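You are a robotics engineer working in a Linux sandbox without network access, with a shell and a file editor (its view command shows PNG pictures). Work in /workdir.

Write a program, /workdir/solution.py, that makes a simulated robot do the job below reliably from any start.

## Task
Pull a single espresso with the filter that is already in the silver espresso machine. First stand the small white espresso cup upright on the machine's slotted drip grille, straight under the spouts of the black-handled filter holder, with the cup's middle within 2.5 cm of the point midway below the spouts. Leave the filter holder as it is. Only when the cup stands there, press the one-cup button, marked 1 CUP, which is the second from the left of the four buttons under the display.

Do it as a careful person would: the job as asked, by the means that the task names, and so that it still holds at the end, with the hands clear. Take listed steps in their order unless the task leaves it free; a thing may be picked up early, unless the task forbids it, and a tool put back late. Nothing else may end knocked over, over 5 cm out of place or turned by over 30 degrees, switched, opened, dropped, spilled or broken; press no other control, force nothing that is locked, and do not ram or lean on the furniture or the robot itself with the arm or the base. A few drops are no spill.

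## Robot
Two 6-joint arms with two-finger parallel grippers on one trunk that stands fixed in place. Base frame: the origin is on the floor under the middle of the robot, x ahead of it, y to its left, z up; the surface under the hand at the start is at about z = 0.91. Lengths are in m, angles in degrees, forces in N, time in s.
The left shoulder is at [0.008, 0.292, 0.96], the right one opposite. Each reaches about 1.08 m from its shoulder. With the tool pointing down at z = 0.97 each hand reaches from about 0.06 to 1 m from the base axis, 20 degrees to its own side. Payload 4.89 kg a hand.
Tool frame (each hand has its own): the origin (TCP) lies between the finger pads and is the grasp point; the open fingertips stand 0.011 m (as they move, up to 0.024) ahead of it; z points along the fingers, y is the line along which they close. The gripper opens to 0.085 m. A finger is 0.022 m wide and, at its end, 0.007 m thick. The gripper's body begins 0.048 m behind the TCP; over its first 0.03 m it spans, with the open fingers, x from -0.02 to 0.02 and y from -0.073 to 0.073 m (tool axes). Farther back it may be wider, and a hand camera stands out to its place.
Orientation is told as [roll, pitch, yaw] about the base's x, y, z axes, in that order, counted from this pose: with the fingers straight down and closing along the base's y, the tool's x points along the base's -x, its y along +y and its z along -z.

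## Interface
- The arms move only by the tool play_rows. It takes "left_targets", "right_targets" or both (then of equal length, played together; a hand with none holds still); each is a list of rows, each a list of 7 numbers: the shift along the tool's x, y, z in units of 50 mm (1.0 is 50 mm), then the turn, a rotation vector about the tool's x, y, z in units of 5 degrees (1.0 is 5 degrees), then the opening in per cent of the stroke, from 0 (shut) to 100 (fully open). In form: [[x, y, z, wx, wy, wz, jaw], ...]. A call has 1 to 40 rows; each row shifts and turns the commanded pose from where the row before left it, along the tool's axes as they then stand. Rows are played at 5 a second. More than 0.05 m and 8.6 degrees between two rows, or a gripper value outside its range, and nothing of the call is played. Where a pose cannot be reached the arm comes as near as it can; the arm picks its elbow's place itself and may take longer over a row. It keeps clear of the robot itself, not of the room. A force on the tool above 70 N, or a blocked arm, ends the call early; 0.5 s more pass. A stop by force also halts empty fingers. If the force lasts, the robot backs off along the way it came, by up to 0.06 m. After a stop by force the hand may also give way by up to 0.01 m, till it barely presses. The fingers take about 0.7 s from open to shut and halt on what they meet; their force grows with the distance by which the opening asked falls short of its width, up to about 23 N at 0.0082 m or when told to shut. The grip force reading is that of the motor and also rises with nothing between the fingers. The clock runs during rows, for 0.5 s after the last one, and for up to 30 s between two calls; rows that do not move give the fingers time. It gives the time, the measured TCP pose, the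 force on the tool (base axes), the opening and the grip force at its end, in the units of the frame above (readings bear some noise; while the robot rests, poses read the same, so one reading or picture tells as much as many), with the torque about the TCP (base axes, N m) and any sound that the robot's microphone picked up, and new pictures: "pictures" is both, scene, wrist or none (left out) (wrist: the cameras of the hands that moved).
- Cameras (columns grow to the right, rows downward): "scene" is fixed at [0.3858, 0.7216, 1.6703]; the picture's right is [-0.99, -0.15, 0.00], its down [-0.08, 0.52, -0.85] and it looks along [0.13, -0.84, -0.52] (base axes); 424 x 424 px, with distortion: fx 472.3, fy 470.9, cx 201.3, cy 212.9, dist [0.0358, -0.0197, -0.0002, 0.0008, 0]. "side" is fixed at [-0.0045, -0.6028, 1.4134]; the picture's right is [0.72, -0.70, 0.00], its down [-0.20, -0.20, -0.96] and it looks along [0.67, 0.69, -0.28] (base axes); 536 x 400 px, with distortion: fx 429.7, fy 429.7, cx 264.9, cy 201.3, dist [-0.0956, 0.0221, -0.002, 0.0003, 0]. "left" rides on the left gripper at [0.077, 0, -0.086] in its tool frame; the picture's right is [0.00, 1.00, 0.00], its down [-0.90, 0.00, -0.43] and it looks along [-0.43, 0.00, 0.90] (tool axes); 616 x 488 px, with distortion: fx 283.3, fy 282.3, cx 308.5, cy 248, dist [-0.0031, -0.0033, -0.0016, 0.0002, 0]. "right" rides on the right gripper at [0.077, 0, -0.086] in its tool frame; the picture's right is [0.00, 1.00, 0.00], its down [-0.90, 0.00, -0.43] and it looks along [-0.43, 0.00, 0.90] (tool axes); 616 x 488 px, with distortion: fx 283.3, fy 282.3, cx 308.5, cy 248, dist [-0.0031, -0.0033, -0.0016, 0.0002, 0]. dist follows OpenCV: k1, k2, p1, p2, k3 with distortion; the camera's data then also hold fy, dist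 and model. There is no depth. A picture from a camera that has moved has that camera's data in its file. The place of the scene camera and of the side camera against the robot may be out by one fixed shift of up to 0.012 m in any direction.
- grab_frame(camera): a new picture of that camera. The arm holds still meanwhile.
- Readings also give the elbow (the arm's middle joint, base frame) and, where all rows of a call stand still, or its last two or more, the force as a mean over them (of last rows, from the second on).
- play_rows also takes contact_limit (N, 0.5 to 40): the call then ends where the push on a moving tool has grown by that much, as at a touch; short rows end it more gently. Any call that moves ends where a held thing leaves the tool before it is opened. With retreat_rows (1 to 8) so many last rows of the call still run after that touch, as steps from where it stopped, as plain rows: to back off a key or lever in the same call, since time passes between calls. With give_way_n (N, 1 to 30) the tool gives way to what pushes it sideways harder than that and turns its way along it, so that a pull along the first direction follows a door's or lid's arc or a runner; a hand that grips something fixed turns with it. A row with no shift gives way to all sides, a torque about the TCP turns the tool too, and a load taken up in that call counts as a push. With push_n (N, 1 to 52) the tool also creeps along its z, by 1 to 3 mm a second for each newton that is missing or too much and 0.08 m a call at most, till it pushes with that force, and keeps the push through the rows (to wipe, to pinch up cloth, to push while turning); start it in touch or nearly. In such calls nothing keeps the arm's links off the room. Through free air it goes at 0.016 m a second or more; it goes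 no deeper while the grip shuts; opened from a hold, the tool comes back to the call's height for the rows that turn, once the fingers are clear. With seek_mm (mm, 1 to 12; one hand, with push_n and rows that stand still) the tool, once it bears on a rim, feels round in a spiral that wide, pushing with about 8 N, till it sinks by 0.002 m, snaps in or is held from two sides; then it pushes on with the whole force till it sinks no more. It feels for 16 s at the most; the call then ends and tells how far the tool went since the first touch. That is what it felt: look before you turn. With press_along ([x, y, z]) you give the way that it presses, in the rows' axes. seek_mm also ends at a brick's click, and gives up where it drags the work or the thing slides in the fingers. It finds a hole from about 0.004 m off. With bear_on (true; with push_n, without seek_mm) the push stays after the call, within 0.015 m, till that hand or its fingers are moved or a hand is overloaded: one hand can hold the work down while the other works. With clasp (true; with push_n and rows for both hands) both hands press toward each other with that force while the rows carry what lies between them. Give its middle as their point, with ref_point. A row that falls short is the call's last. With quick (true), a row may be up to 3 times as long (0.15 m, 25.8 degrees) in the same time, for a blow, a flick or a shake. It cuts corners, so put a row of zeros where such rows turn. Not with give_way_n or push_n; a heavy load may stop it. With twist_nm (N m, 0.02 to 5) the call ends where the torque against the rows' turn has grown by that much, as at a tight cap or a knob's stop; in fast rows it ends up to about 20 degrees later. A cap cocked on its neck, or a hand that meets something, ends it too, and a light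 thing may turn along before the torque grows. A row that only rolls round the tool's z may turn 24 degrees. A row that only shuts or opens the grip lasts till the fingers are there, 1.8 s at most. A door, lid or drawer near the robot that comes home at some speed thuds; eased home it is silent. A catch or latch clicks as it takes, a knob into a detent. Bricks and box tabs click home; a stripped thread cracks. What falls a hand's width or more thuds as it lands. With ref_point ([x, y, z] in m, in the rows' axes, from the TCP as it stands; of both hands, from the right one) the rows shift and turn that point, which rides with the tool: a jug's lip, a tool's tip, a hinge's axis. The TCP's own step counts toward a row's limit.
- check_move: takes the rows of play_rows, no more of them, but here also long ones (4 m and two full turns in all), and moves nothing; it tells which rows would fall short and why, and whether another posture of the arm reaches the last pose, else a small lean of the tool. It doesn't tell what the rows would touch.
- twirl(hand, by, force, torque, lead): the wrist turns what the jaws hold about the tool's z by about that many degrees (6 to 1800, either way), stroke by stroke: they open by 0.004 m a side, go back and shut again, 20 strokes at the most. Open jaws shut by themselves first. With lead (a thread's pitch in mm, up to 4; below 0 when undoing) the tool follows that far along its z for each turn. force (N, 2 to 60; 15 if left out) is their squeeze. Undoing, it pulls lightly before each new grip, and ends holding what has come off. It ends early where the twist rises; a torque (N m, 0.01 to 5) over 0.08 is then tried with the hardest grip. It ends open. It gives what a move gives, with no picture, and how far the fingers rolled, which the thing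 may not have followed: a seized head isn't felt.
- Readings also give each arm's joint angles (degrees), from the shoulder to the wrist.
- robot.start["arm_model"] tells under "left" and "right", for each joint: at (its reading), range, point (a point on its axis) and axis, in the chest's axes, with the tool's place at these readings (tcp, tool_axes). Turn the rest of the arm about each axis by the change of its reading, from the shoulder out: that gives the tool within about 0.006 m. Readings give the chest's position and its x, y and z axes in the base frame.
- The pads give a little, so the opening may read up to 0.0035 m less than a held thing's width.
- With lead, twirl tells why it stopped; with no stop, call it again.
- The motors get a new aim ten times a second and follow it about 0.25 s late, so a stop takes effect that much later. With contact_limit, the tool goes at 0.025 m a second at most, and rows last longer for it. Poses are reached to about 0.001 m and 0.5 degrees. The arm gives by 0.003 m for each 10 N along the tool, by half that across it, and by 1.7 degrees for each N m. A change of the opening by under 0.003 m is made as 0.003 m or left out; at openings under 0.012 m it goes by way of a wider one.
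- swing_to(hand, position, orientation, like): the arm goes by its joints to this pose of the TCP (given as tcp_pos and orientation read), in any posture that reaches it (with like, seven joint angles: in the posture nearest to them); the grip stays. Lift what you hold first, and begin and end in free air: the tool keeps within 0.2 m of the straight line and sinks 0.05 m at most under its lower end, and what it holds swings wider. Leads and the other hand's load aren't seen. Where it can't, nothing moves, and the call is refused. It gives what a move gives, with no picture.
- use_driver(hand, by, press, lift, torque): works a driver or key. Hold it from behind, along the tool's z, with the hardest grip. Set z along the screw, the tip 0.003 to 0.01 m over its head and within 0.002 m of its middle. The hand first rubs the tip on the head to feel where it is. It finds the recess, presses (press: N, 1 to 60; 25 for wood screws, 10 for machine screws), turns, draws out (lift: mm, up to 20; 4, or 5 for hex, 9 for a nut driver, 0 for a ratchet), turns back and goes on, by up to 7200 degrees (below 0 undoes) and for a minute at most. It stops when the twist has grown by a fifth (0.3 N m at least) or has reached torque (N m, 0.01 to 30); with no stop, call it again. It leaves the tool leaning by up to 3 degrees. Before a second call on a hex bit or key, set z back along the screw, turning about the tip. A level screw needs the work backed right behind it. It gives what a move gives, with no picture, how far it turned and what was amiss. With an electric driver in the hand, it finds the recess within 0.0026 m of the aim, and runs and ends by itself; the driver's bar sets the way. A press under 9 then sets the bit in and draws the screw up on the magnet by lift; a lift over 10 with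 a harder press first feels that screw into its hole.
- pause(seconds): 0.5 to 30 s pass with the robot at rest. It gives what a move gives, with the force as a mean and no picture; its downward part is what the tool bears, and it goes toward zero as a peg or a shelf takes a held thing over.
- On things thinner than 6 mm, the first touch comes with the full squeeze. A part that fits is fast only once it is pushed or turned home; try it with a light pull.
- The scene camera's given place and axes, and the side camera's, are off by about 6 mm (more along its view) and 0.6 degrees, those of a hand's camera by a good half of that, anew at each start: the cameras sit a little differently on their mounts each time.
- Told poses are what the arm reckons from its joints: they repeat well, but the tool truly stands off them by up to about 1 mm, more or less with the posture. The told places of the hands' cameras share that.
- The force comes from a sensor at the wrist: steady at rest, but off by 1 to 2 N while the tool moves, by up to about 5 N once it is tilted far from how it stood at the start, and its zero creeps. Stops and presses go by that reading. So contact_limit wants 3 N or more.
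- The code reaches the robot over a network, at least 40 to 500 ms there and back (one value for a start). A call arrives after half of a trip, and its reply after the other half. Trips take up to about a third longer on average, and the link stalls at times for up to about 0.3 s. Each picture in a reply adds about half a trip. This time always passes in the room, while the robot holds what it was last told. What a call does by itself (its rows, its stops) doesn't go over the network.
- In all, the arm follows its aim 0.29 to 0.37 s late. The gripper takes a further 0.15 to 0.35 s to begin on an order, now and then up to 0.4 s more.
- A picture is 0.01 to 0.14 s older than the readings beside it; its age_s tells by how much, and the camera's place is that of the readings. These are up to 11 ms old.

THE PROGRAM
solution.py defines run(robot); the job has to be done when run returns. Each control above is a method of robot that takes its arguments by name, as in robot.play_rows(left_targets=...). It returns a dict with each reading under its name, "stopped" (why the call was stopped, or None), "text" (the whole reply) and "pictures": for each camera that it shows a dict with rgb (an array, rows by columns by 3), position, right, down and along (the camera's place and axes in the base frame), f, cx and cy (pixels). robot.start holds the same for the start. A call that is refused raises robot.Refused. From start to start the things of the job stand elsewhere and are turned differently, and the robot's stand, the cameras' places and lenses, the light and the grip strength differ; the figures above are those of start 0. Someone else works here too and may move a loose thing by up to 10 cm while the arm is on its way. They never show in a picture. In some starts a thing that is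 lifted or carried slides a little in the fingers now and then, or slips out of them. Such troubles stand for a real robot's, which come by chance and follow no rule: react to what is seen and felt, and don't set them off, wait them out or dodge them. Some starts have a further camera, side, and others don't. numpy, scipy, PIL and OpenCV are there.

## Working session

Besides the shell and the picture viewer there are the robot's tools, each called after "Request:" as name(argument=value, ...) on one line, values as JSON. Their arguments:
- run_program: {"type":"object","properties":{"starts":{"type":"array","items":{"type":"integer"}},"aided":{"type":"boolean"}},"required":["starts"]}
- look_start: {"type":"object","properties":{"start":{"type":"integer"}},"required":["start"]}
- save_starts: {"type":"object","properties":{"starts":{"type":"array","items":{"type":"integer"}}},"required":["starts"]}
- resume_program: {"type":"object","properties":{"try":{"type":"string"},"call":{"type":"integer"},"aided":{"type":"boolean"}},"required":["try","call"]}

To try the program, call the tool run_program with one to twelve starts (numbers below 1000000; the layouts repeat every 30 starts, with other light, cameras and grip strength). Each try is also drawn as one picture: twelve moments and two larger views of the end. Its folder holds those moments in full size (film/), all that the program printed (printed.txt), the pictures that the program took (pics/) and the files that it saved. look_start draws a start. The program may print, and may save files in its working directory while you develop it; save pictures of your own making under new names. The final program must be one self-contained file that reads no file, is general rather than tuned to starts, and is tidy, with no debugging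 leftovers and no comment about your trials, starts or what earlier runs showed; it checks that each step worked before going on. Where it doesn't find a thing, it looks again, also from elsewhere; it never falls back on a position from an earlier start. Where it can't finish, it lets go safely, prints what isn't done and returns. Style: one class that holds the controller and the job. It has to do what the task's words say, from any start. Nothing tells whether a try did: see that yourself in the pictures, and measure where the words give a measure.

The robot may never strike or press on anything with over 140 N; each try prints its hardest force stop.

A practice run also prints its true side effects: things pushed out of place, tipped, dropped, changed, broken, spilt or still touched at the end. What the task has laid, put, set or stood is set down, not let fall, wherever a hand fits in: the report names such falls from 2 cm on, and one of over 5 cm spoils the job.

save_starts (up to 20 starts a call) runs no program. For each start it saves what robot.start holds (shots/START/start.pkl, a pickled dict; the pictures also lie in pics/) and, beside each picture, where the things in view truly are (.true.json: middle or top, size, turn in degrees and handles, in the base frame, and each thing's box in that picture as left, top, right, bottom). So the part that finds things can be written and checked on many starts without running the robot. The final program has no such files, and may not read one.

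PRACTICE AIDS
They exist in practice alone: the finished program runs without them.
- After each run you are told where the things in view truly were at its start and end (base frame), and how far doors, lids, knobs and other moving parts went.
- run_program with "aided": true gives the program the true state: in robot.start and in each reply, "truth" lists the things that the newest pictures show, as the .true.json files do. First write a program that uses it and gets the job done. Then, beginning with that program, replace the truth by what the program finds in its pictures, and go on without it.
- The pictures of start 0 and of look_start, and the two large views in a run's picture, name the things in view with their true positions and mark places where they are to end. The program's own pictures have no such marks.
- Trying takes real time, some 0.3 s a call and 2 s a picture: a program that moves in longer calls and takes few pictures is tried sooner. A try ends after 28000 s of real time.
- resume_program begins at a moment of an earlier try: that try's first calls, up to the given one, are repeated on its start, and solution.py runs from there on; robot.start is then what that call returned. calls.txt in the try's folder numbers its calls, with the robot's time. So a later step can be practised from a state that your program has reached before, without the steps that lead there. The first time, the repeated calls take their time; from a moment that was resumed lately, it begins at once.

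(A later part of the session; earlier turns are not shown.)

```bash
cd /workdir && cp dev/core.py solution.py && python -m py_compile solution.py && awk 'length>100' solution.py | wc -l && wc -l solution.py && cat solution.py | head -420
```

```text
0
862 solution.py
"""Stands the espresso cup under the machine's spouts and presses 1 CUP.

The right arm does the job, guided by its own camera. Lengths are in metres and angles in
degrees; a heading is an angle about the vertical, counted from the base's x axis.
"""
import itertools
from types import SimpleNamespace

import cv2
import numpy as np
from scipy.spatial.transform import Rotation

UP = np.array([0.0, 0.0, 1.0])
FINGERS_DOWN = np.diag([-1.0, 1.0, -1.0])

# Shape of the cup, from the middle of its foot; the tables hold (radius, height).
RIM_RADIUS, RIM_HEIGHT, RIM_ROUNDING = 0.02875, 0.054, 0.00215
CUP_WALL = np.array([[0.017, 0.0], [0.0203, 0.005], [0.0244, 0.012], [0.0282, 0.02],
                     [0.0299, 0.03], [0.0304, 0.041], [0.03085, 0.052]])
HANDLE_ARC = np.array([[0.034, 0.0475], [0.037, 0.0485], [0.04, 0.0485], [0.043, 0.048],
                       [0.046, 0.0465], [0.049, 0.044]])

# Shape of the machine, as (inward, left, up) from the spot on the grille below the spouts.
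BUTTON_ROW = np.array([-0.081, 0.0, 0.24])
BUTTONS_LEFT = (0.051, 0.017, -0.017, -0.051)
DISPLAY = np.array([-0.081, 0.027, 0.285])
GRILLE_HOLES = np.array([[-0.0142, 0.0192, -0.002], [-0.0142, -0.0204, -0.002]])
GRILLE_HEIGHT = 0.051
SPOUT_LINE = 75.0

# The cup goes in along a lane between the filter holder's handle and the steam wand.
LANE = 28.0
DIP = 14.0
SIDE_GRIP_HEIGHT, TOP_GRIP_HEIGHT = 0.043, 0.04
CARRY_HEIGHT = 0.026
STAGE = (-0.385, -0.03)

# Hand poses relative to the machine: (inward, left, up), then heading, dip and roll.
SURVEY_POSES = [((-0.243, -0.07, 0.211), 15, 0, -35), ((-0.243, 0.05, 0.211), -5, 0, 35),
                ((-0.203, 0.0, 0.191), 0, -8, 0), ((-0.223, -0.12, 0.271), 30, 14, 0),
                ((-0.283, -0.02, 0.141), 5, 0, 0)]
GRILLE_POSES = [((-0.09, -0.048, 0.048), LANE, DIP, 0), ((-0.16, -0.03, 0.055), 5, DIP, 0)]

# Both streams land in the cup only if it is this near the spot, along and across the spouts.
TOLERANCE = np.array([0.0013, 0.003])
# A cup seen in the fingers stands this much farther along the spouts than it appears.
PLACING_BIAS = 0.0007


# ---------------------------------------------------------------- geometry

def unit(vectors):
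    return vectors / np.linalg.norm(vectors, axis=-1, keepdims=True)


def wrap(angle):
    return (angle + 180) % 360 - 180


def heading(angle):
    angle = np.radians(angle)
    return np.stack([np.cos(angle), np.sin(angle), 0 * angle], -1)


def heading_of(vector):
    return np.degrees(np.arctan2(vector[1], vector[0]))


def turned(axis, angle):
    return Rotation.from_euler(axis, angle, degrees=True).as_matrix()


def pointing(yaw, dip, roll=0.0):
    """Tool axes with the fingers along a heading, dipped below level, the camera on top."""
    return turned("z", yaw) @ turned("y", dip + 90) @ turned("z", roll + 180)


def can_point(tcp, yaw):
    """Whether the right arm can hold the level hand here, its shoulder clear of the counter."""
    wrist = (tcp - 0.235 * heading(yaw))[:2] - (0.06, -0.42)
    radius = np.linalg.norm(wrist)
    if radius < 0.23:
        return False
    shoulder = heading_of(wrist) - np.degrees(np.arcsin(0.133 / radius))
    return shoulder > -5 and abs(shoulder - yaw) < 45


def meet(origins, points):
    """The point nearest to the lines from origins through points, and its largest miss."""
    origins = np.array(origins)
    along = unit(np.array(points) - origins)
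    across = np.eye(3) - along[:, :, None] * along[:, None, :]
    point = np.linalg.solve(across.sum(0), np.einsum("nij,nj->i", across, origins))
    return point, np.linalg.norm(np.einsum("nij,nj->ni", across, point - origins), axis=1).max()


# ---------------------------------------------------------------- pictures

def camera_pose(picture, mount):
    """Place and axes of a camera that sits off its told pose by mount (shift, rotation)."""
    axes = Rotation.from_matrix([picture[k] for k in ("right", "down", "along")]).as_matrix()
    return (np.array(picture["position"]) + mount[:3] @ axes,
            Rotation.from_rotvec(mount[3:]).as_matrix().T @ axes)


def make_view(picture, mount):
    origin, axes = camera_pose(picture, mount)
    rgb = np.ascontiguousarray(picture["rgb"])
    grey = cv2.cvtColor(rgb, cv2.COLOR_RGB2GRAY)
    smooth = cv2.GaussianBlur(rgb.astype(np.float32) / 255, (0, 0), 0.7)
    lab = cv2.cvtColor(smooth, cv2.COLOR_RGB2Lab) * np.float32([1, 1.5, 1.5])
    lens = np.array([[picture["f"], 0, picture["cx"]],
                     [0, picture.get("fy", picture["f"]), picture["cy"]], [0, 0, 1.0]])
    return SimpleNamespace(
        picture=picture, origin=origin, axes=axes, lens=lens,
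        dist=np.array(picture.get("dist", np.zeros(5)), float),
        grey=grey, shade=np.log(grey.astype(np.float32) + 25), lab=lab,
        gx=cv2.Sobel(lab, -1, 1, 0, scale=1 / 8), gy=cv2.Sobel(lab, -1, 0, 1, scale=1 / 8))


def project(view, points):
    local = (points - view.origin) @ view.axes.T
    depth = np.maximum(local[..., 2], 1e-3)
    x, y = local[..., 0] / depth, local[..., 1] / depth
    k1, k2, p1, p2, k3 = view.dist
    r2 = np.minimum(x * x + y * y, 4)
    radial = 1 + r2 * (k1 + r2 * (k2 + r2 * k3))
    bent = np.stack([x * radial + 2 * p1 * x * y + p2 * (r2 + 2 * x * x),
                     y * radial + 2 * p2 * x * y + p1 * (r2 + 2 * y * y)], -1)
    return bent * np.diag(view.lens)[:2] + view.lens[:2, 2]


def sample(image, pixels, mode=cv2.INTER_LINEAR):
    return cv2.remap(image, pixels.astype(np.float32), None, mode)


def grid(half_width, half_height, step):
    counts = round(half_width / step), round(half_height / step)
    return np.meshgrid(*(np.arange(-n, n + 1) * step for n in counts))


def flatten(view, image, centre, plane, half_size, step):
    """The image as it lies on a plane, given by its right and down directions."""
    a, b = grid(*half_size, step)
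    return sample(image, project(view, centre + a[..., None] * plane[0] + b[..., None] * plane[1]))


def peak_offset(before, peak, after):
    return np.clip(0.5 * (before - after) / np.minimum(before - 2 * peak + after, -1e-9), -1, 1)


def match(view, pattern, step, centre, plane, reach):
    """Likeness and place of a pattern on a plane, within reach (right, down) of centre."""
    pattern = cv2.GaussianBlur(pattern.astype(np.float32), (0, 0), 1.2)
    half_size = np.array(pattern.shape[::-1]) // 2 * step + reach
    flat = flatten(view, view.shade, centre, plane, half_size, step)
    score = cv2.matchTemplate(flat, pattern, cv2.TM_CCOEFF_NORMED)
    inner = score[1:-1, 1:-1]
    row, col = np.add(np.unravel_index(inner.argmax(), inner.shape), 1)
    right = col + peak_offset(*score[row, col - 1:col + 2]) - score.shape[1] // 2
    down = row + peak_offset(*score[row - 1:row + 2, col]) - score.shape[0] // 2
    return score[row, col], centre + step * (right * plane[0] + down * plane[1])


# ---------------------------------------------------------------- the camera's mount

def find_features(view):
    """Directions (camera axes), descriptors and sizes of the features above the fingers."""
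    mask = np.zeros_like(view.grey)
    mask[:int(0.59 * len(mask))] = 255
    sift = cv2.SIFT_create(1500, contrastThreshold=0.015, enable_precise_upscale=True)
    keys, descriptors = sift.detectAndCompute(view.grey, mask)
    flat = cv2.undistortPoints(np.array([[key.pt] for key in keys]), view.lens, view.dist)[:, 0]
    return SimpleNamespace(
        rays=np.c_[flat, np.ones(len(flat))], sizes=np.array([key.size for key in keys]),
        looks=np.sqrt(descriptors / np.maximum(descriptors.sum(1, keepdims=True), 1e-6)))


def link_features(views, features):
    """Groups of (view, feature) that show the same point."""
    rays = [unit(found.rays @ view.axes) for view, found in zip(views, features)]
    parent = {}

    def root(node):
        while parent.setdefault(node, node) != node:
            node = parent[node]
        return node

    for i, j in itertools.combinations(range(len(views)), 2):
        base = unit(views[j].origin - views[i].origin)
        possible = np.abs(unit(np.cross(base, rays[i])) @ rays[j].T) < 0.03
        possible &= (rays[i] @ base)[:, None] > rays[j] @ base - 0.03
        likeness = np.where(possible, features[i].looks @ features[j].looks.T, 0)
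        partner = likeness.argmax(1)
        second, best = np.partition(likeness, -2, axis=1)[:, -2:].T
        mutual = likeness.argmax(0)[partner] == np.arange(len(partner))
        for k in np.flatnonzero(mutual & (best > 0.9) & (1 - best < 0.5 * (1 - second))):
            parent[root((i, k))] = root((j, partner[k]))
    groups = {}
    for node in list(parent):
        groups.setdefault(root(node), []).append(node)
    return [group for group in groups.values() if len(dict(group)) == len(group)]


def calibrate_mount(views):
    """Bundle adjustment for the hand camera's true mount; also counts the points that agree."""
    features = [find_features(view) for view in views]
    groups = link_features(views, features)
    n, m = len(groups), len(views)
    if n == 0:
        return np.zeros(6), 0
    rays, weight = np.zeros((n, m, 3)) + UP, np.zeros((n, m))
    for k, group in enumerate(groups):
        for i, index in group:
            rays[k, i] = features[i].rays[index]
            weight[k, i] = (views[i].lens[0, 0] / max(0.3, features[i].sizes[index] / 10)) ** 2
    seen = weight > 0
    points = np.array([meet([views[i].origin for i, _ in group],
                            [views[i].origin + rays[k, i] @ views[i].axes for i, _ in group])[0]
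                       for k, group in enumerate(groups)])

    # Unknowns: the mount, then a small error of each view's told pose.
    x = np.zeros(6 + 6 * m)
    prior = np.repeat([0.005, 0.01] + [0.0002, 0.0005] * m, 3) ** -2.0
    spread = np.concatenate([np.tile(np.eye(6), (m, 1, 1)), np.eye(6 * m).reshape(m, 6, -1)], 2)
    valid = np.ones(n, bool)
    for softness in np.maximum(20 * 0.6 ** np.arange(25), 1.5):
        poses = [camera_pose(view.picture, mount) for view, mount in zip(views, spread @ x)]
        origins, axes = map(np.array, zip(*poses))
        local = np.einsum("vij,nvj->nvi", axes, points[:, None] - origins)
        valid &= (~seen | (local[..., 2] > 0.08) & (local[..., 2] < 1.5)).all(1)
        depth = np.maximum(local[..., 2:], 0.05)
        flat = local[..., :2] / depth
        miss = rays[..., :2] - flat
        error = ((miss ** 2).sum(2) * weight).sum(1) / (2 * seen.sum(1) - 3)
        scale = (np.sqrt(weight) * (valid / (1 + error / softness ** 2))[:, None])[..., None]
        slope = np.concatenate([np.broadcast_to(np.eye(2), (n, m, 2, 2)), -flat[..., None]], 3)
        slope *= (scale / depth)[..., None]
        by_pose = np.concatenate([-slope, np.cross(slope, local[:, :, None])], 3)
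        by_x = (by_pose @ spread).reshape(n, 2 * m, -1)
        by_point = (slope @ axes).reshape(n, 2 * m, 3)
        miss = (miss * scale).reshape(n, 2 * m, 1)
        back = by_point.transpose(0, 2, 1)
        solve_point = np.linalg.solve(back @ by_point + 1e-3 * np.eye(3), back)
        reduced = (by_x - by_point @ (solve_point @ by_x)).reshape(-1, len(x))
        change = np.linalg.solve(reduced.T @ reduced + np.diag(prior),
                                 reduced.T @ miss.ravel() - prior * x)
        points += (solve_point @ (miss - by_x @ change[:, None]))[..., 0]
        x += change
    return x[:6], int((valid & (error < 4)).sum())


# ---------------------------------------------------------------- seeing the machine

def box(a, b, width, height):
    return (np.abs(a) < width / 2) & (np.abs(b) < height / 2)


def front_plane(yaw):
    return heading(yaw - 90), -UP


def find_panel(view):
    """Rough middle of the button row and the machine's heading, or None."""
    step, above_row = 0.002, 0.027
    a, b = grid(0.068, 0.046, step)
    a_display, b_display = a + 0.027, b + 0.017
    pattern = 2.0 * box(a_display, b_display, 0.055, 0.013)
    pattern -= 1.2 * box(a_display, b_display, 0.07, 0.037)
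    pattern += 0.4 * (np.hypot(a - 0.04, b_display) < 0.022)
    pattern -= sum(box(a + left, b - above_row, 0.021, 0.015) for left in BUTTONS_LEFT)
    gaze = heading_of(view.axes[2])
    found = [(*match(view, pattern, step, view.origin + far * (heading(gaze) - 0.2 * UP),
                     front_plane(yaw), (0.8 * far, 0.45 * far)), yaw)
             for yaw in gaze + np.arange(-30, 31, 15) for far in np.geomspace(0.2, 0.7, 40)]
    score, middle, yaw = max(found, key=lambda item: item[0])
    return (middle - above_row * UP, yaw) if score > 0.65 else None


def find_buttons(views, middle, yaw):
    """The four buttons from left to right and the machine's heading, or None."""
    step = 0.0005
    a, b = grid(0.016, 0.013, step)
    pattern = 0.5 * box(a, b, 0.017, 0.004) - box(a, b, 0.021, 0.015)
    buttons = middle + np.outer(BUTTONS_LEFT, heading(yaw + 90))
    for reach in (0.013, 0.005):
        sure = True
        for k in range(len(buttons)):
            scores, places = zip(*(match(view, pattern, step, buttons[k], front_plane(yaw), reach)
                                   for view in views))
            buttons[k], miss = meet([view.origin for view in views], places)
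            sure &= np.median(scores) > 0.5 and miss < 0.004
        yaw = heading_of(np.array(BUTTONS_LEFT) @ buttons) - 90
    gaps = np.linalg.norm(np.diff(buttons, axis=0), axis=1)
    even = np.allclose(gaps, -np.diff(BUTTONS_LEFT), atol=0.002)
    return (buttons, yaw) if sure and even else None


def find_spot(view, guess, yaw):
    """The spot below the spouts, measured from the grille's two round holes, or None."""
    step = 0.0004
    radius = np.hypot(*grid(0.0084, 0.0084, step))
    holes = GRILLE_HOLES @ turned("z", yaw).T
    scores, places = zip(*(match(view, radius > 0.0053, step, guess + hole, np.eye(3), 0.009)
                           for hole in holes))
    spots = np.array(places) - holes
    sure = min(scores) > 0.5 and np.linalg.norm(spots[0] - spots[1]) < 0.002
    return spots.mean(0) if sure else None


# ---------------------------------------------------------------- seeing the cup

def cup_outline(view, foot, axis):
    """Points and outward normals of the cup's outline, and their part.

    Part 0 is the far side of the rim, 1 the inner edge of its near side, 2 the wall.
    """
    height = (view.origin - foot) @ axis
    toward = view.origin - foot - height * axis
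    plane = np.array([unit(toward), np.cross(axis, unit(toward))])
    outward = heading(np.arange(0, 360, 6))[:, :2] @ plane
    rim = foot + RIM_HEIGHT * axis + RIM_RADIUS * outward
    normal = unit(np.cross(np.cross(axis, outward), view.origin - rim))
    facing = (unit(view.origin - rim) * outward).sum(1)
    far, near = facing < -0.03, facing > -0.1
    points = [(rim + RIM_ROUNDING * normal)[far], (rim - RIM_ROUNDING * normal)[near]]
    normals = [normal[far], -normal[near]]

    z = np.arange(0.008, 0.051, 0.003)
    radius = np.interp(z, CUP_WALL[:, 1], CUP_WALL[:, 0])
    flare = np.gradient(radius, z)
    cosine = (radius - flare * (z - height)) / np.linalg.norm(toward)
    z, radius, flare, cosine = (a[np.abs(cosine) < 0.9, None] for a in (z, radius, flare, cosine))
    for side in (1, -1):
        outward = cosine * plane[0] + side * np.sqrt(1 - cosine ** 2) * plane[1]
        points.append(foot + z * axis + radius * outward)
        normals.append(unit(outward - flare * axis))
    return np.vstack(points), np.vstack(normals), np.repeat([0, 1, 2, 2], list(map(len, points)))


def find_edges(view, points, normals, part, reach):
    """For each outline point: the way to the best edge, its clearness, and pixels per metre."""
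    pixels = project(view, points)
    tangents = np.cross(unit(points - view.origin), normals)
    along = unit(project(view, points + 1e-4 * tangents) - pixels)
    across = along[:, ::-1] * (1, -1)
    zoom = ((project(view, points + 1e-4 * normals) - pixels) * across).sum(1) / 1e-4
    across, zoom = across * np.sign(zoom)[:, None], np.abs(zoom)
    width = np.clip(reach * np.median(zoom), 1.2, 15)
    steps = np.arange(-np.ceil(2 * width), np.ceil(2 * width) + 0.1, 0.5)
    probes = pixels[:, None] + steps[:, None] * across[:, None]
    gx, gy = (sum(sample(image, probes + k * along[:, None], cv2.INTER_CUBIC)
                  for k in (-1, 0, 1)) / 3 for image in (view.gx, view.gy))
    rise = gx * across[:, None, :1] + gy * across[:, None, 1:]
    clutter = ((gx * along[:, None, :1] + gy * along[:, None, 1:]) ** 2).sum(2)
    darkening = np.maximum(-rise[..., 0], 0)
    strength = np.where(part[:, None] == 1, darkening, np.linalg.norm(rise, axis=2))
    clear = np.maximum(strength ** 2 - 2 * clutter, 0) / (strength ** 2 + clutter + 0.64)
    clear *= (strength > np.roll(strength, 1, 1)) & (strength >= np.roll(strength, -1, 1))
    merit = clear * np.sqrt(strength) * np.exp(-0.5 * (steps / width) ** 2)
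    rows, best = np.arange(len(points)), merit[:, 1:-1].argmax(1) + 1
    offset = steps[best] + 0.5 * peak_offset(*(strength[rows, best + k] for k in (-1, 0, 1)))
    return offset / zoom, clear[rows, best], zoom


def fit_cup(view, foot, axis, height_slack, lean_slack):
    """Fits the outline from a nearby pose; the score is the share of the rim that is seen."""
    first_axis = axis
    middle = first_middle = foot + RIM_HEIGHT * axis
    prior = np.array([0.01, 0.01, height_slack, *np.radians([lean_slack] * 2)]) ** -2
    for reach in np.maximum(0.003 * 0.75 ** np.arange(11), 0.0005):
        points, normals, part = cup_outline(view, middle - RIM_HEIGHT * axis, axis)
        offset, clear, zoom = find_edges(view, points, normals, part, reach)
        noise = np.hypot(0.4 / zoom, 0.00015)
        misfit = (offset / np.maximum(reach / 2, 1.5 * noise)) ** 2
        weight = clear * np.where(part == 2, 0.1, 0.25) / (noise * (1 + misfit)) ** 2
        slope = np.c_[normals, np.cross(points - middle, normals)[:, :2]]
        drift = np.r_[middle - first_middle, np.cross(first_axis, axis)[:2]]
        change = np.linalg.solve(slope.T * weight @ slope + np.diag(prior),
                                 slope.T @ (weight * offset) - prior * drift)
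        middle = middle + change[:3]
        axis = Rotation.from_rotvec([*change[3:], 0]).apply(axis)
    return SimpleNamespace(foot=middle - RIM_HEIGHT * axis, axis=axis,
                           score=(clear / (1 + misfit ** 2))[part < 2].mean())


def cup_near(view, foot, axis=UP, height_slack=0.01, lean_slack=6.0, gripped=False):
    """The cup close to a pose, or None; a gripped one may have slid farther between the pads."""
    ahead = heading(heading_of(foot - view.origin))
    shifts = [(0, 0), (0, 0.004), (0, -0.004), (0.005, 0), (-0.005, 0)]
    slides = [0]
    if gripped:
        shifts += [(0.012, 0), (-0.012, 0), (-0.02, 0)]
        slides += [-0.005, 0.005, -0.01, 0.01, -0.015, -0.02, -0.025]
    fits = []
    for (forward, aside), slide in itertools.product(shifts, slides):
        guess = foot + forward * ahead + aside * np.cross(UP, ahead) + slide * UP
        fits.append(fit_cup(view, guess, axis, height_slack, lean_slack))
        if fits[-1].score > 0.78:
            break
    best = max(fits, key=lambda fit: fit.score)
    return best if best.score > 0.5 else None


def rim_places(view, centre, reach, count):
    """Foot positions, on centre's level, under the best rings of the rim's size."""
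    step, half = 0.0015, reach + 0.04
    flat = flatten(view, view.lab, centre + RIM_HEIGHT * UP, np.eye(3), (half, half), step)
    gx, gy = cv2.Sobel(flat, -1, 1, 0, scale=1 / 8), cv2.Sobel(flat, -1, 0, 1, scale=1 / 8)
    xx, yy, xy = (cv2.GaussianBlur(p.sum(2), (0, 0), 0.8) for p in (gx * gx, gy * gy, gx * gy))
    a, b = grid(0.036, 0.036, step)
    ring = np.exp(-0.5 * ((np.hypot(a, b) - RIM_RADIUS) / 0.0025) ** 2 + 2j * np.arctan2(b, a))
    score = (cv2.filter2D((xx - yy) / (xx + yy + 1), -1, ring.real)
             + cv2.filter2D(2 * xy / (xx + yy + 1), -1, ring.imag))
    a, b = grid(half, half, step)
    score[np.maximum(np.abs(a), np.abs(b)) > reach] = -np.inf
    for _ in range(count):
        best = score.argmax()
        yield centre + (a.flat[best], b.flat[best], 0)
        score[np.hypot(a - a.flat[best], b - b.flat[best]) < 0.015] = -np.inf
```

```bash
cd /workdir && sed -n 420,862p solution.py
```

```text
        score[np.hypot(a - a.flat[best], b - b.flat[best]) < 0.015] = -np.inf


def find_handle(view, foot):
    """The heading of the handle, seen from above, and how far it stands out from the rest."""
    angles = np.arange(0.0, 360, 2)
    outward, side = heading(angles), heading(angles + 90)
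    rim = foot + RIM_RADIUS * outward + (RIM_HEIGHT + 0.001) * UP
    china = np.median(sample(view.lab, project(view, rim)[None])[0], 0)
    spine = foot + HANDLE_ARC[:, :1, None] * outward + HANDLE_ARC[:, 1:, None] * UP
    sight = spine - view.origin
    on_rim = view.origin + sight * (foot[2] + RIM_HEIGHT - view.origin[2]) / sight[..., 2:]
    visible = np.linalg.norm((on_rim - foot)[..., :2], axis=2) > RIM_RADIUS + 0.004

    def colour(offset):
        return sample(view.lab, project(view, spine + offset * side))

    def contrast(first, second):
        return np.linalg.norm((colour(first) - colour(second)) * (1, 2, 2), axis=2)

    unlike = np.linalg.norm(((colour(-0.002) + colour(0.002)) / 2 - china) * (1, 3, 3), axis=2)
    rough = contrast(-0.002, 0.002)
    edges = np.array([contrast(0.003, 0.0085), contrast(-0.003, -0.0085)])
    evidence = (edges / (edges + rough + 10)).mean(0) / (1 + (unlike / 20) ** 2)
    score = (evidence * visible).sum(0) / (visible.sum(0) + 1)
    score = np.mean([np.roll(score, k) for k in range(-2, 3)], 0)
    best = angles[score.argmax()]
    return wrap(best), score.max() - score[np.abs(wrap(angles - best)) > 25].max()


def find_cup(view, centre, reach):
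    """The upright cup with its handle's heading, seen from above, or None."""
    found = []
    for foot in rim_places(view, centre, reach, 5):
        cup = fit_cup(view, foot, UP, 0.01, 2.0)
        if cup.score > 0.6 and abs(cup.foot[2] - centre[2] - 0.004) < 0.016:
            cup.handle, standout = find_handle(view, cup.foot)
            found.append((standout, cup))
    standout, cup = max(found, key=lambda item: item[0], default=(0, None))
    return cup if standout > 0.1 else None


# ---------------------------------------------------------------- the job

class EspressoJob:
    def __init__(self, robot):
        self.robot = robot
        self.readings = dict(robot.start)
        self.jaws = {"left": 100, "right": 100}
        self.mount = np.zeros(6)
        self.level = False      # the wrist's posture: hand level, or fingers down
        self.spot = None
        self.yaw = None
        self.button = None
        self.spot_in_views = []
        self.held = None        # the cup's pose in the tool's axes while it is gripped

    def run(self):
        steps = [("finding the machine", self.survey_machine),
                 ("standing the cup under the spouts", self.stand_cup),
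                 ("pulling the espresso with the 1 CUP button", self.brew)]
        for index, (_, step) in enumerate(steps):
            try:
                step()
            except (RuntimeError, self.robot.Refused) as trouble:
                print(f"Not done: {', '.join(name for name, _ in steps[index:])} ({trouble}).")
                self.give_up()
                return
        print("Done: the cup stands under the spouts and one espresso is pulled.")

    def give_up(self):
        try:
            if self.held is not None:
                self.set_down()
            self.withdraw()
        except (RuntimeError, self.robot.Refused) as trouble:
            print(f"The hand could not be drawn clear ({trouble}).")

    # ------------------------------------------------------------ moving and looking

    def pose(self, hand="right"):
        turn = Rotation.from_euler("xyz", self.readings[hand + "_orientation"], degrees=True)
        return np.array(self.readings[hand + "_tcp_pos"]), turn.as_matrix() @ FINGERS_DOWN

    def reach(self, tcp=None, axes=None, hand="right", step=0.035, rest=0, **limits):
        """Moves in a straight line, then rests for some rows; tells whether it got there."""
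        start, start_axes = self.pose(hand)
        tcp = start if tcp is None else np.array(tcp)
        axes = start_axes if axes is None else axes
        turn = Rotation.from_matrix(start_axes.T @ axes).as_rotvec(degrees=True)
        count = int(max(np.linalg.norm(tcp - start) / step, np.linalg.norm(turn) / 7)) + 1
        rows = []
        for k in range(count):
            now = start_axes @ Rotation.from_rotvec(turn * k / count, degrees=True).as_matrix()
            rows.append([*((tcp - start) @ now / count / 0.05), *(turn / count / 5)])
        rows = [[*map(float, row), self.jaws[hand]] for row in rows + [[0] * 6] * rest]
        self.readings.update(
            self.robot.play_rows(**{hand + "_targets": rows}, pictures="none", **limits))
        return not self.readings["stopped"] and np.linalg.norm(self.pose(hand)[0] - tcp) < 0.01

    def move(self, tcp, axes=None, **options):
        """A move through what must be free air."""
        if not self.reach(tcp, axes, **options):
            raise RuntimeError(self.readings["stopped"] or "a pose is out of reach")

    def set_jaws(self, opening):
        self.jaws["right"] = opening
        self.reach(rest=4)

    def look(self):
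        self.readings.update(self.robot.pause(seconds=0.5))
        return make_view(self.robot.grab_frame(camera="right")["pictures"]["right"], self.mount)

    def set_posture(self, level):
        """Flips the wrist, high over the counter, between fingers down and hand level."""
        if level == self.level:
            return
        postures = {False: ([0.42, -0.1, 1.28], FINGERS_DOWN, [25, 0, 0, 70, 70, 90, 25]),
                    True: ([0.48, -0.08, 1.22], pointing(18, 10), [30, 0, 0, 100, 0, -100, 0])}
        self.move(*postures[self.level][:2])
        tcp, axes, joints = postures[level]
        angles = Rotation.from_matrix(axes @ FINGERS_DOWN).as_euler("xyz", degrees=True)
        self.readings.update(self.robot.swing_to(
            hand="right", position=tcp, orientation=angles.tolist(), like=joints))
        if np.linalg.norm(self.pose()[0] - tcp) > 0.01:
            raise RuntimeError("the wrist could not be flipped")
        self.level = level

    def at(self, inward, left, up):
        """A place given relative to the machine."""
        return self.spot + turned("z", self.yaw) @ (inward, left, up)

    def outside(self, point):
        """How far in front of the spot a point lies."""
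        return (self.spot - point) @ heading(self.yaw)

    def surface_below(self, point):
        return self.spot[2] - (GRILLE_HEIGHT if self.outside(point) > 0.11 else 0)

    def look_from(self, place, yaw, dip, roll):
        self.move(self.at(*place), pointing(self.yaw + yaw, dip, roll))
        return self.look()

    def withdraw(self):
        """Takes the empty hand out from under the machine, then up."""
        tcp, axes = self.pose()
        if self.level and self.spot is not None and self.outside(tcp) < 0.21:
            ahead = heading(heading_of(axes[:, 2]))
            tcp = tcp - ahead * (0.22 - self.outside(tcp)) / (ahead @ heading(self.yaw))
            self.move(tcp + 0.005 * UP)
        self.move([*tcp[:2], max(tcp[2], 1.08)])

    # ------------------------------------------------------------ the machine

    def survey_machine(self):
        """Finds the buttons and the spot, and calibrates the hand's camera on the way."""
        self.move([0.36, 0.26, 1.48], hand="left")
        self.set_posture(level=True)
        for tcp, yaw in (([0.48, -0.03, 1.2], 10), ([0.44, -0.12, 1.25], -15),
                         ([0.44, 0.0, 1.25], 40), ([0.4, -0.08, 1.15], 15)):
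            self.move(tcp, pointing(yaw, 0))
            if self.measure_panel(self.look()) and self.measure_spot():
                return
        raise RuntimeError("its buttons and grille were not seen")

    def measure_panel(self, first_view):
        panel = find_panel(first_view)
        if panel is None:
            return False
        self.place_machine(*panel)
        views = [self.look_from(*pose) for pose in SURVEY_POSES]
        mount, agreeing = calibrate_mount(
            [make_view(view.picture, np.zeros(6)) for view in [first_view] + views])
        found = find_buttons([make_view(view.picture, mount) for view in views], *panel)
        if agreeing < 60 or found is None:
            return False
        buttons, yaw = found
        self.mount, self.button = mount, buttons[1]
        self.place_machine(buttons.mean(0), yaw)
        return True

    def place_machine(self, button_row, yaw):
        self.spot, self.yaw = button_row - turned("z", yaw) @ BUTTON_ROW, yaw

    def measure_spot(self):
        """Notes where the spot appears from the very poses that will later judge the cup."""
        self.move(self.at(-0.26, -0.04, 0.08), pointing(self.yaw + 5, DIP))
        self.spot_in_views = [find_spot(self.look_from(*pose), self.spot, self.yaw)
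                              for pose in GRILLE_POSES[::-1]][::-1]
        self.withdraw()
        return all(spot is not None for spot in self.spot_in_views)

    # ------------------------------------------------------------ the cup

    def stand_cup(self):
        counter = self.at(-0.38, 0, -GRILLE_HEIGHT)
        cup = find_cup(make_view(self.robot.start["pictures"]["right"], self.mount), counter, 0.4)
        for _ in range(10):
            cup = cup or self.search_cup(counter)
            yaw = self.side_heading(cup)
            if yaw is None:
                cup = self.turn_cup(cup)
                continue
            cup = self.bring_cup(cup, yaw)
            if cup and np.linalg.norm(cup.foot - self.spot) < 0.015 and self.centre_cup(cup):
                return
            self.withdraw()
        raise RuntimeError("the cup kept slipping or moving away")

    def search_cup(self, counter):
        """Looks at the grille and over the counter from several places until the cup shows."""
        if self.level:
            view = self.look_from((-0.25, -0.1, 0.09), LANE - 8, DIP, 0)
            for foot in rim_places(view, self.at(-0.04, -0.02, 0), 0.08, 4):
                cup = cup_near(view, foot, UP, 0.001, 1.0)
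                if cup and cup.score > 0.7 and self.outside(cup.foot) < 0.11:
                    cup.handle = self.yaw + LANE
                    return cup
        self.set_posture(level=False)
        for tcp in ([0.34, -0.1, 1.28], [0.5, -0.1, 1.28], [0.42, -0.28, 1.25],
                    [0.42, 0.06, 1.25], [0.28, -0.12, 1.2]):
            self.move(tcp, FINGERS_DOWN)
            cup = find_cup(self.look(), counter, 0.4)
            if cup:
                return cup
        raise RuntimeError("no upright cup is to be seen on the counter")

    def side_heading(self, cup):
        """The best heading for a grasp from the side with the handle out of the way, or None."""
        lane = self.yaw + LANE
        if self.outside(cup.foot) < 0.11:
            return lane
        choices = []
        for yaw in lane + np.arange(-28, 33, 2):
            away, toward = abs(wrap(cup.handle - yaw)), abs(wrap(cup.handle - yaw - 180))
            reachable = can_point(cup.foot, yaw) and can_point(cup.foot - 0.09 * heading(yaw), yaw)
            if reachable and (away < 40 or toward < 15):
                choices.append((0.3 * abs(yaw - lane) + min(0.5 * away, 2 * toward + 5), yaw))
        return min(choices)[1] if choices else None

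    def see_again(self, cup):
        """The standing cup, measured anew from where the hand is; None if it has gone."""
        view = self.look()
        foot = next(rim_places(view, cup.foot, 0.012, 1))
        seen = cup_near(view, cup.foot) or cup_near(view, foot)
        if seen is None or np.linalg.norm(seen.foot - cup.foot) > 0.015:
            return None
        seen.handle = cup.handle
        return seen

    def turn_cup(self, cup):
        """Takes the cup from above and stands it where the level hand can take it.

        Like every step with the cup, it returns the cup as last seen, or None if it is gone.
        """
        if self.outside(cup.foot) < 0.25:
            raise RuntimeError("the cup stands where neither grasp fits")
        self.set_posture(level=False)
        self.move(cup.foot + 0.16 * UP, FINGERS_DOWN)
        cup = find_cup(self.look(), cup.foot, 0.02)
        if cup is None:
            return None
        turn = wrap(self.yaw + LANE - cup.handle)
        yaw = min(cup.handle + np.array([0, -180, 180]), key=lambda a: max(abs(a), abs(a + turn)))
        turn = np.clip(yaw + turn, -120, 120) - yaw
        self.move(cup.foot + 0.1 * UP, turned("z", yaw) @ FINGERS_DOWN)
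        cup = self.see_again(cup)
        if cup and self.grasp(cup, cup.foot + TOP_GRIP_HEIGHT * UP):
            if self.lift(CARRY_HEIGHT):
                self.carry(self.at(*STAGE, CARRY_HEIGHT - GRILLE_HEIGHT), turn)
            cup = self.set_down()
        tcp = self.pose()[0]
        self.move([*tcp[:2], 1.03])
        self.move([*tcp[:2], 1.1], FINGERS_DOWN)
        return cup and find_cup(self.look(), cup.foot, 0.1)

    def bring_cup(self, cup, yaw):
        """Takes the cup from the side and carries it down the lane onto the spot."""
        self.set_posture(level=True)
        ahead, lane = heading(yaw), heading(self.yaw + LANE)
        on_grille = self.outside(cup.foot) < 0.11
        back, height = (0.2, 0.06) if on_grille else (0.09, 0.1)
        self.move(cup.foot - back * ahead + height * UP, pointing(yaw, DIP))
        cup = self.see_again(cup)
        if not (cup and self.reach(cup.foot - 0.07 * ahead + SIDE_GRIP_HEIGHT * UP,
                                   contact_limit=5)):
            return None
        cup = self.see_again(cup)
        if not (cup and self.grasp_from_side(cup, yaw)):
            return None
        if on_grille:
            arrived = self.lift(0.008)
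        else:
            entrance = self.spot - 0.25 * lane + (CARRY_HEIGHT - GRILLE_HEIGHT) * UP
            arrived = (self.lift(CARRY_HEIGHT) and self.carry(entrance, self.yaw + LANE - yaw)
                       and self.cross_edge(lane))
        if not arrived:
            return self.set_down()
        return self.place(self.spot_in_views[0] - PLACING_BIAS * heading(self.yaw + SPOUT_LINE))

    def cross_edge(self, lane):
        """Takes the cup up and over the tray's sloping edge; tells whether the hold is good.

        The cup cannot stand on or beside that edge, so one that has slid goes on to the grille.
        """
        for far in (0.18, 0.05):
            goal = self.spot - far * lane + 0.012 * UP
            good = self.carry(goal, leg=0.2) or self.gripping() and self.carry(goal, leg=0.2)
            if not self.gripping():
                return False
        return good

    def place(self, goal):
        hovering = self.carry(goal + 0.007 * UP, contact_limit=5)
        return self.set_down(goal if hovering else None)

    def centre_cup(self, cup):
        """Checks the cup against the spot and shifts it until it is centred."""
        lane = self.yaw + LANE
        for _ in range(5):
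            seen = [cup_near(self.look_from(*pose), [*cup.foot[:2], spot[2]], UP, 0.0003, 0.1)
                    for pose, spot in zip(GRILLE_POSES, self.spot_in_views)]
            if not all(seen):
                return False
            miss = np.mean([fit.foot - spot for fit, spot in zip(seen, self.spot_in_views)], 0)
            if (np.abs(miss @ turned("z", self.yaw + SPOUT_LINE))[:2] < TOLERANCE).all():
                return True
            self.look_from(*GRILLE_POSES[0])
            if not self.grasp_from_side(cup, lane):
                return False
            goal = self.cup_in_hand().foot - miss * (1, 1, 0)
            cup = self.place(goal) if self.lift(0.006) else self.set_down()
            if cup is None:
                return False
        raise RuntimeError("the cup could not be centred under the spouts")

    # ------------------------------------------------------------ holding the cup

    def grasp_from_side(self, cup, yaw):
        return self.grasp(cup, cup.foot - 0.004 * heading(yaw) + SIDE_GRIP_HEIGHT * UP)

    def grasp(self, cup, tcp):
        """Puts the open fingers round the cup and shuts them; tells whether it is held."""
        start = self.pose()[0]
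        if not self.reach(tcp, contact_limit=5):
            self.move(start)
            return False
        self.hold(cup, cup.handle)
        self.set_jaws(0)
        if self.check_hold():
            return True
        self.held = None
        self.set_jaws(100)
        return False

    def hold(self, cup, handle):
        tcp, axes = self.pose()
        self.held = np.array([cup.foot - tcp, cup.axis, heading(handle)]) @ axes

    def cup_in_hand(self):
        tcp, axes = self.pose()
        offset, axis, handle = self.held @ axes.T
        return SimpleNamespace(foot=tcp + offset, axis=axis, handle=heading_of(handle))

    def gripping(self):
        return self.readings["right_width"] > 0.052

    def check_hold(self):
        """Measures how the cup sits in the fingers; tells whether it is fit to be carried."""
        if not self.gripping():
            return False
        expected = self.cup_in_hand()
        cup = cup_near(self.look(), expected.foot, expected.axis, gripped=True)
        if cup is None:
            return False
        self.hold(cup, expected.handle)
        grip_height = self.pose()[0][2] - cup.foot[2]
        return 0.031 < grip_height < 0.05 and cup.axis[2] > np.cos(np.radians(8))

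    def lift(self, height):
        return self.carry(self.cup_in_hand().foot + height * UP)

    def carry(self, goal, turn=0.0, leg=0.11, **limits):
        """Takes the cup's foot to goal in short legs; stops as soon as the hold is poor."""
        start, axes = self.cup_in_hand().foot, self.pose()[1]
        legs = int(np.linalg.norm(goal - start) / leg) + 1
        for share in np.arange(1, legs + 1) / legs:
            now = turned("z", share * turn) @ axes
            tcp = start + share * (goal - start) - now @ self.held[0]
            arrived = self.reach(tcp, now, step=0.025, **limits)
            if not (self.check_hold() and arrived):
                return False
        return True

    def set_down(self, goal=None):
        """Lowers the cup until it stands, at goal or right below, and lets it go."""
        cup = self.cup_in_hand()
        if self.gripping():
            foot = np.array([*cup.foot[:2], self.surface_below(cup.foot)]) if goal is None else goal
            tcp = self.pose()[0] + foot - cup.foot
            if cup.foot[2] - foot[2] > 0.002 and self.reach(tcp + 0.002 * UP, contact_limit=4):
                self.reach(tcp - 0.003 * UP, step=0.002, contact_limit=3)
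            cup = self.cup_in_hand()
        self.held = None
        self.set_jaws(100)
        cup.foot[2] = self.surface_below(cup.foot)
        return self.see_again(cup)

    # ------------------------------------------------------------ brewing

    def read_display(self):
        """The lettering on the display, as a unit vector to compare with other readings."""
        view = self.look()
        text = flatten(view, view.grey, self.at(*DISPLAY), front_plane(self.yaw),
                       (0.03, 0.012), 0.001)
        return unit((text - text.mean(1, keepdims=True)).ravel())

    def brew(self):
        inward = heading(self.yaw)
        self.withdraw()
        self.move(self.at(-0.25, -0.02, 0.2), pointing(self.yaw, 0))
        self.set_jaws(0)
        self.move(self.button - 0.14 * inward)
        idle = self.read_display()
        for force in (6, 10, 15, 25, 40):
            self.move(self.button - 0.04 * inward)
            self.reach(self.button - 0.012 * inward, step=0.003, contact_limit=force)
            self.move(self.button - 0.14 * inward)
            shown = self.read_display()
            if idle @ shown < 0.65:
                break
        else:
            raise RuntimeError("the display did not answer the press")
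        for _ in range(12):
            self.robot.pause(seconds=5)
            before, shown = shown, self.read_display()
            if before @ shown > 0.95:
                return
        raise RuntimeError("the display is still counting")


def run(robot):
    EspressoJob(robot).run()
```

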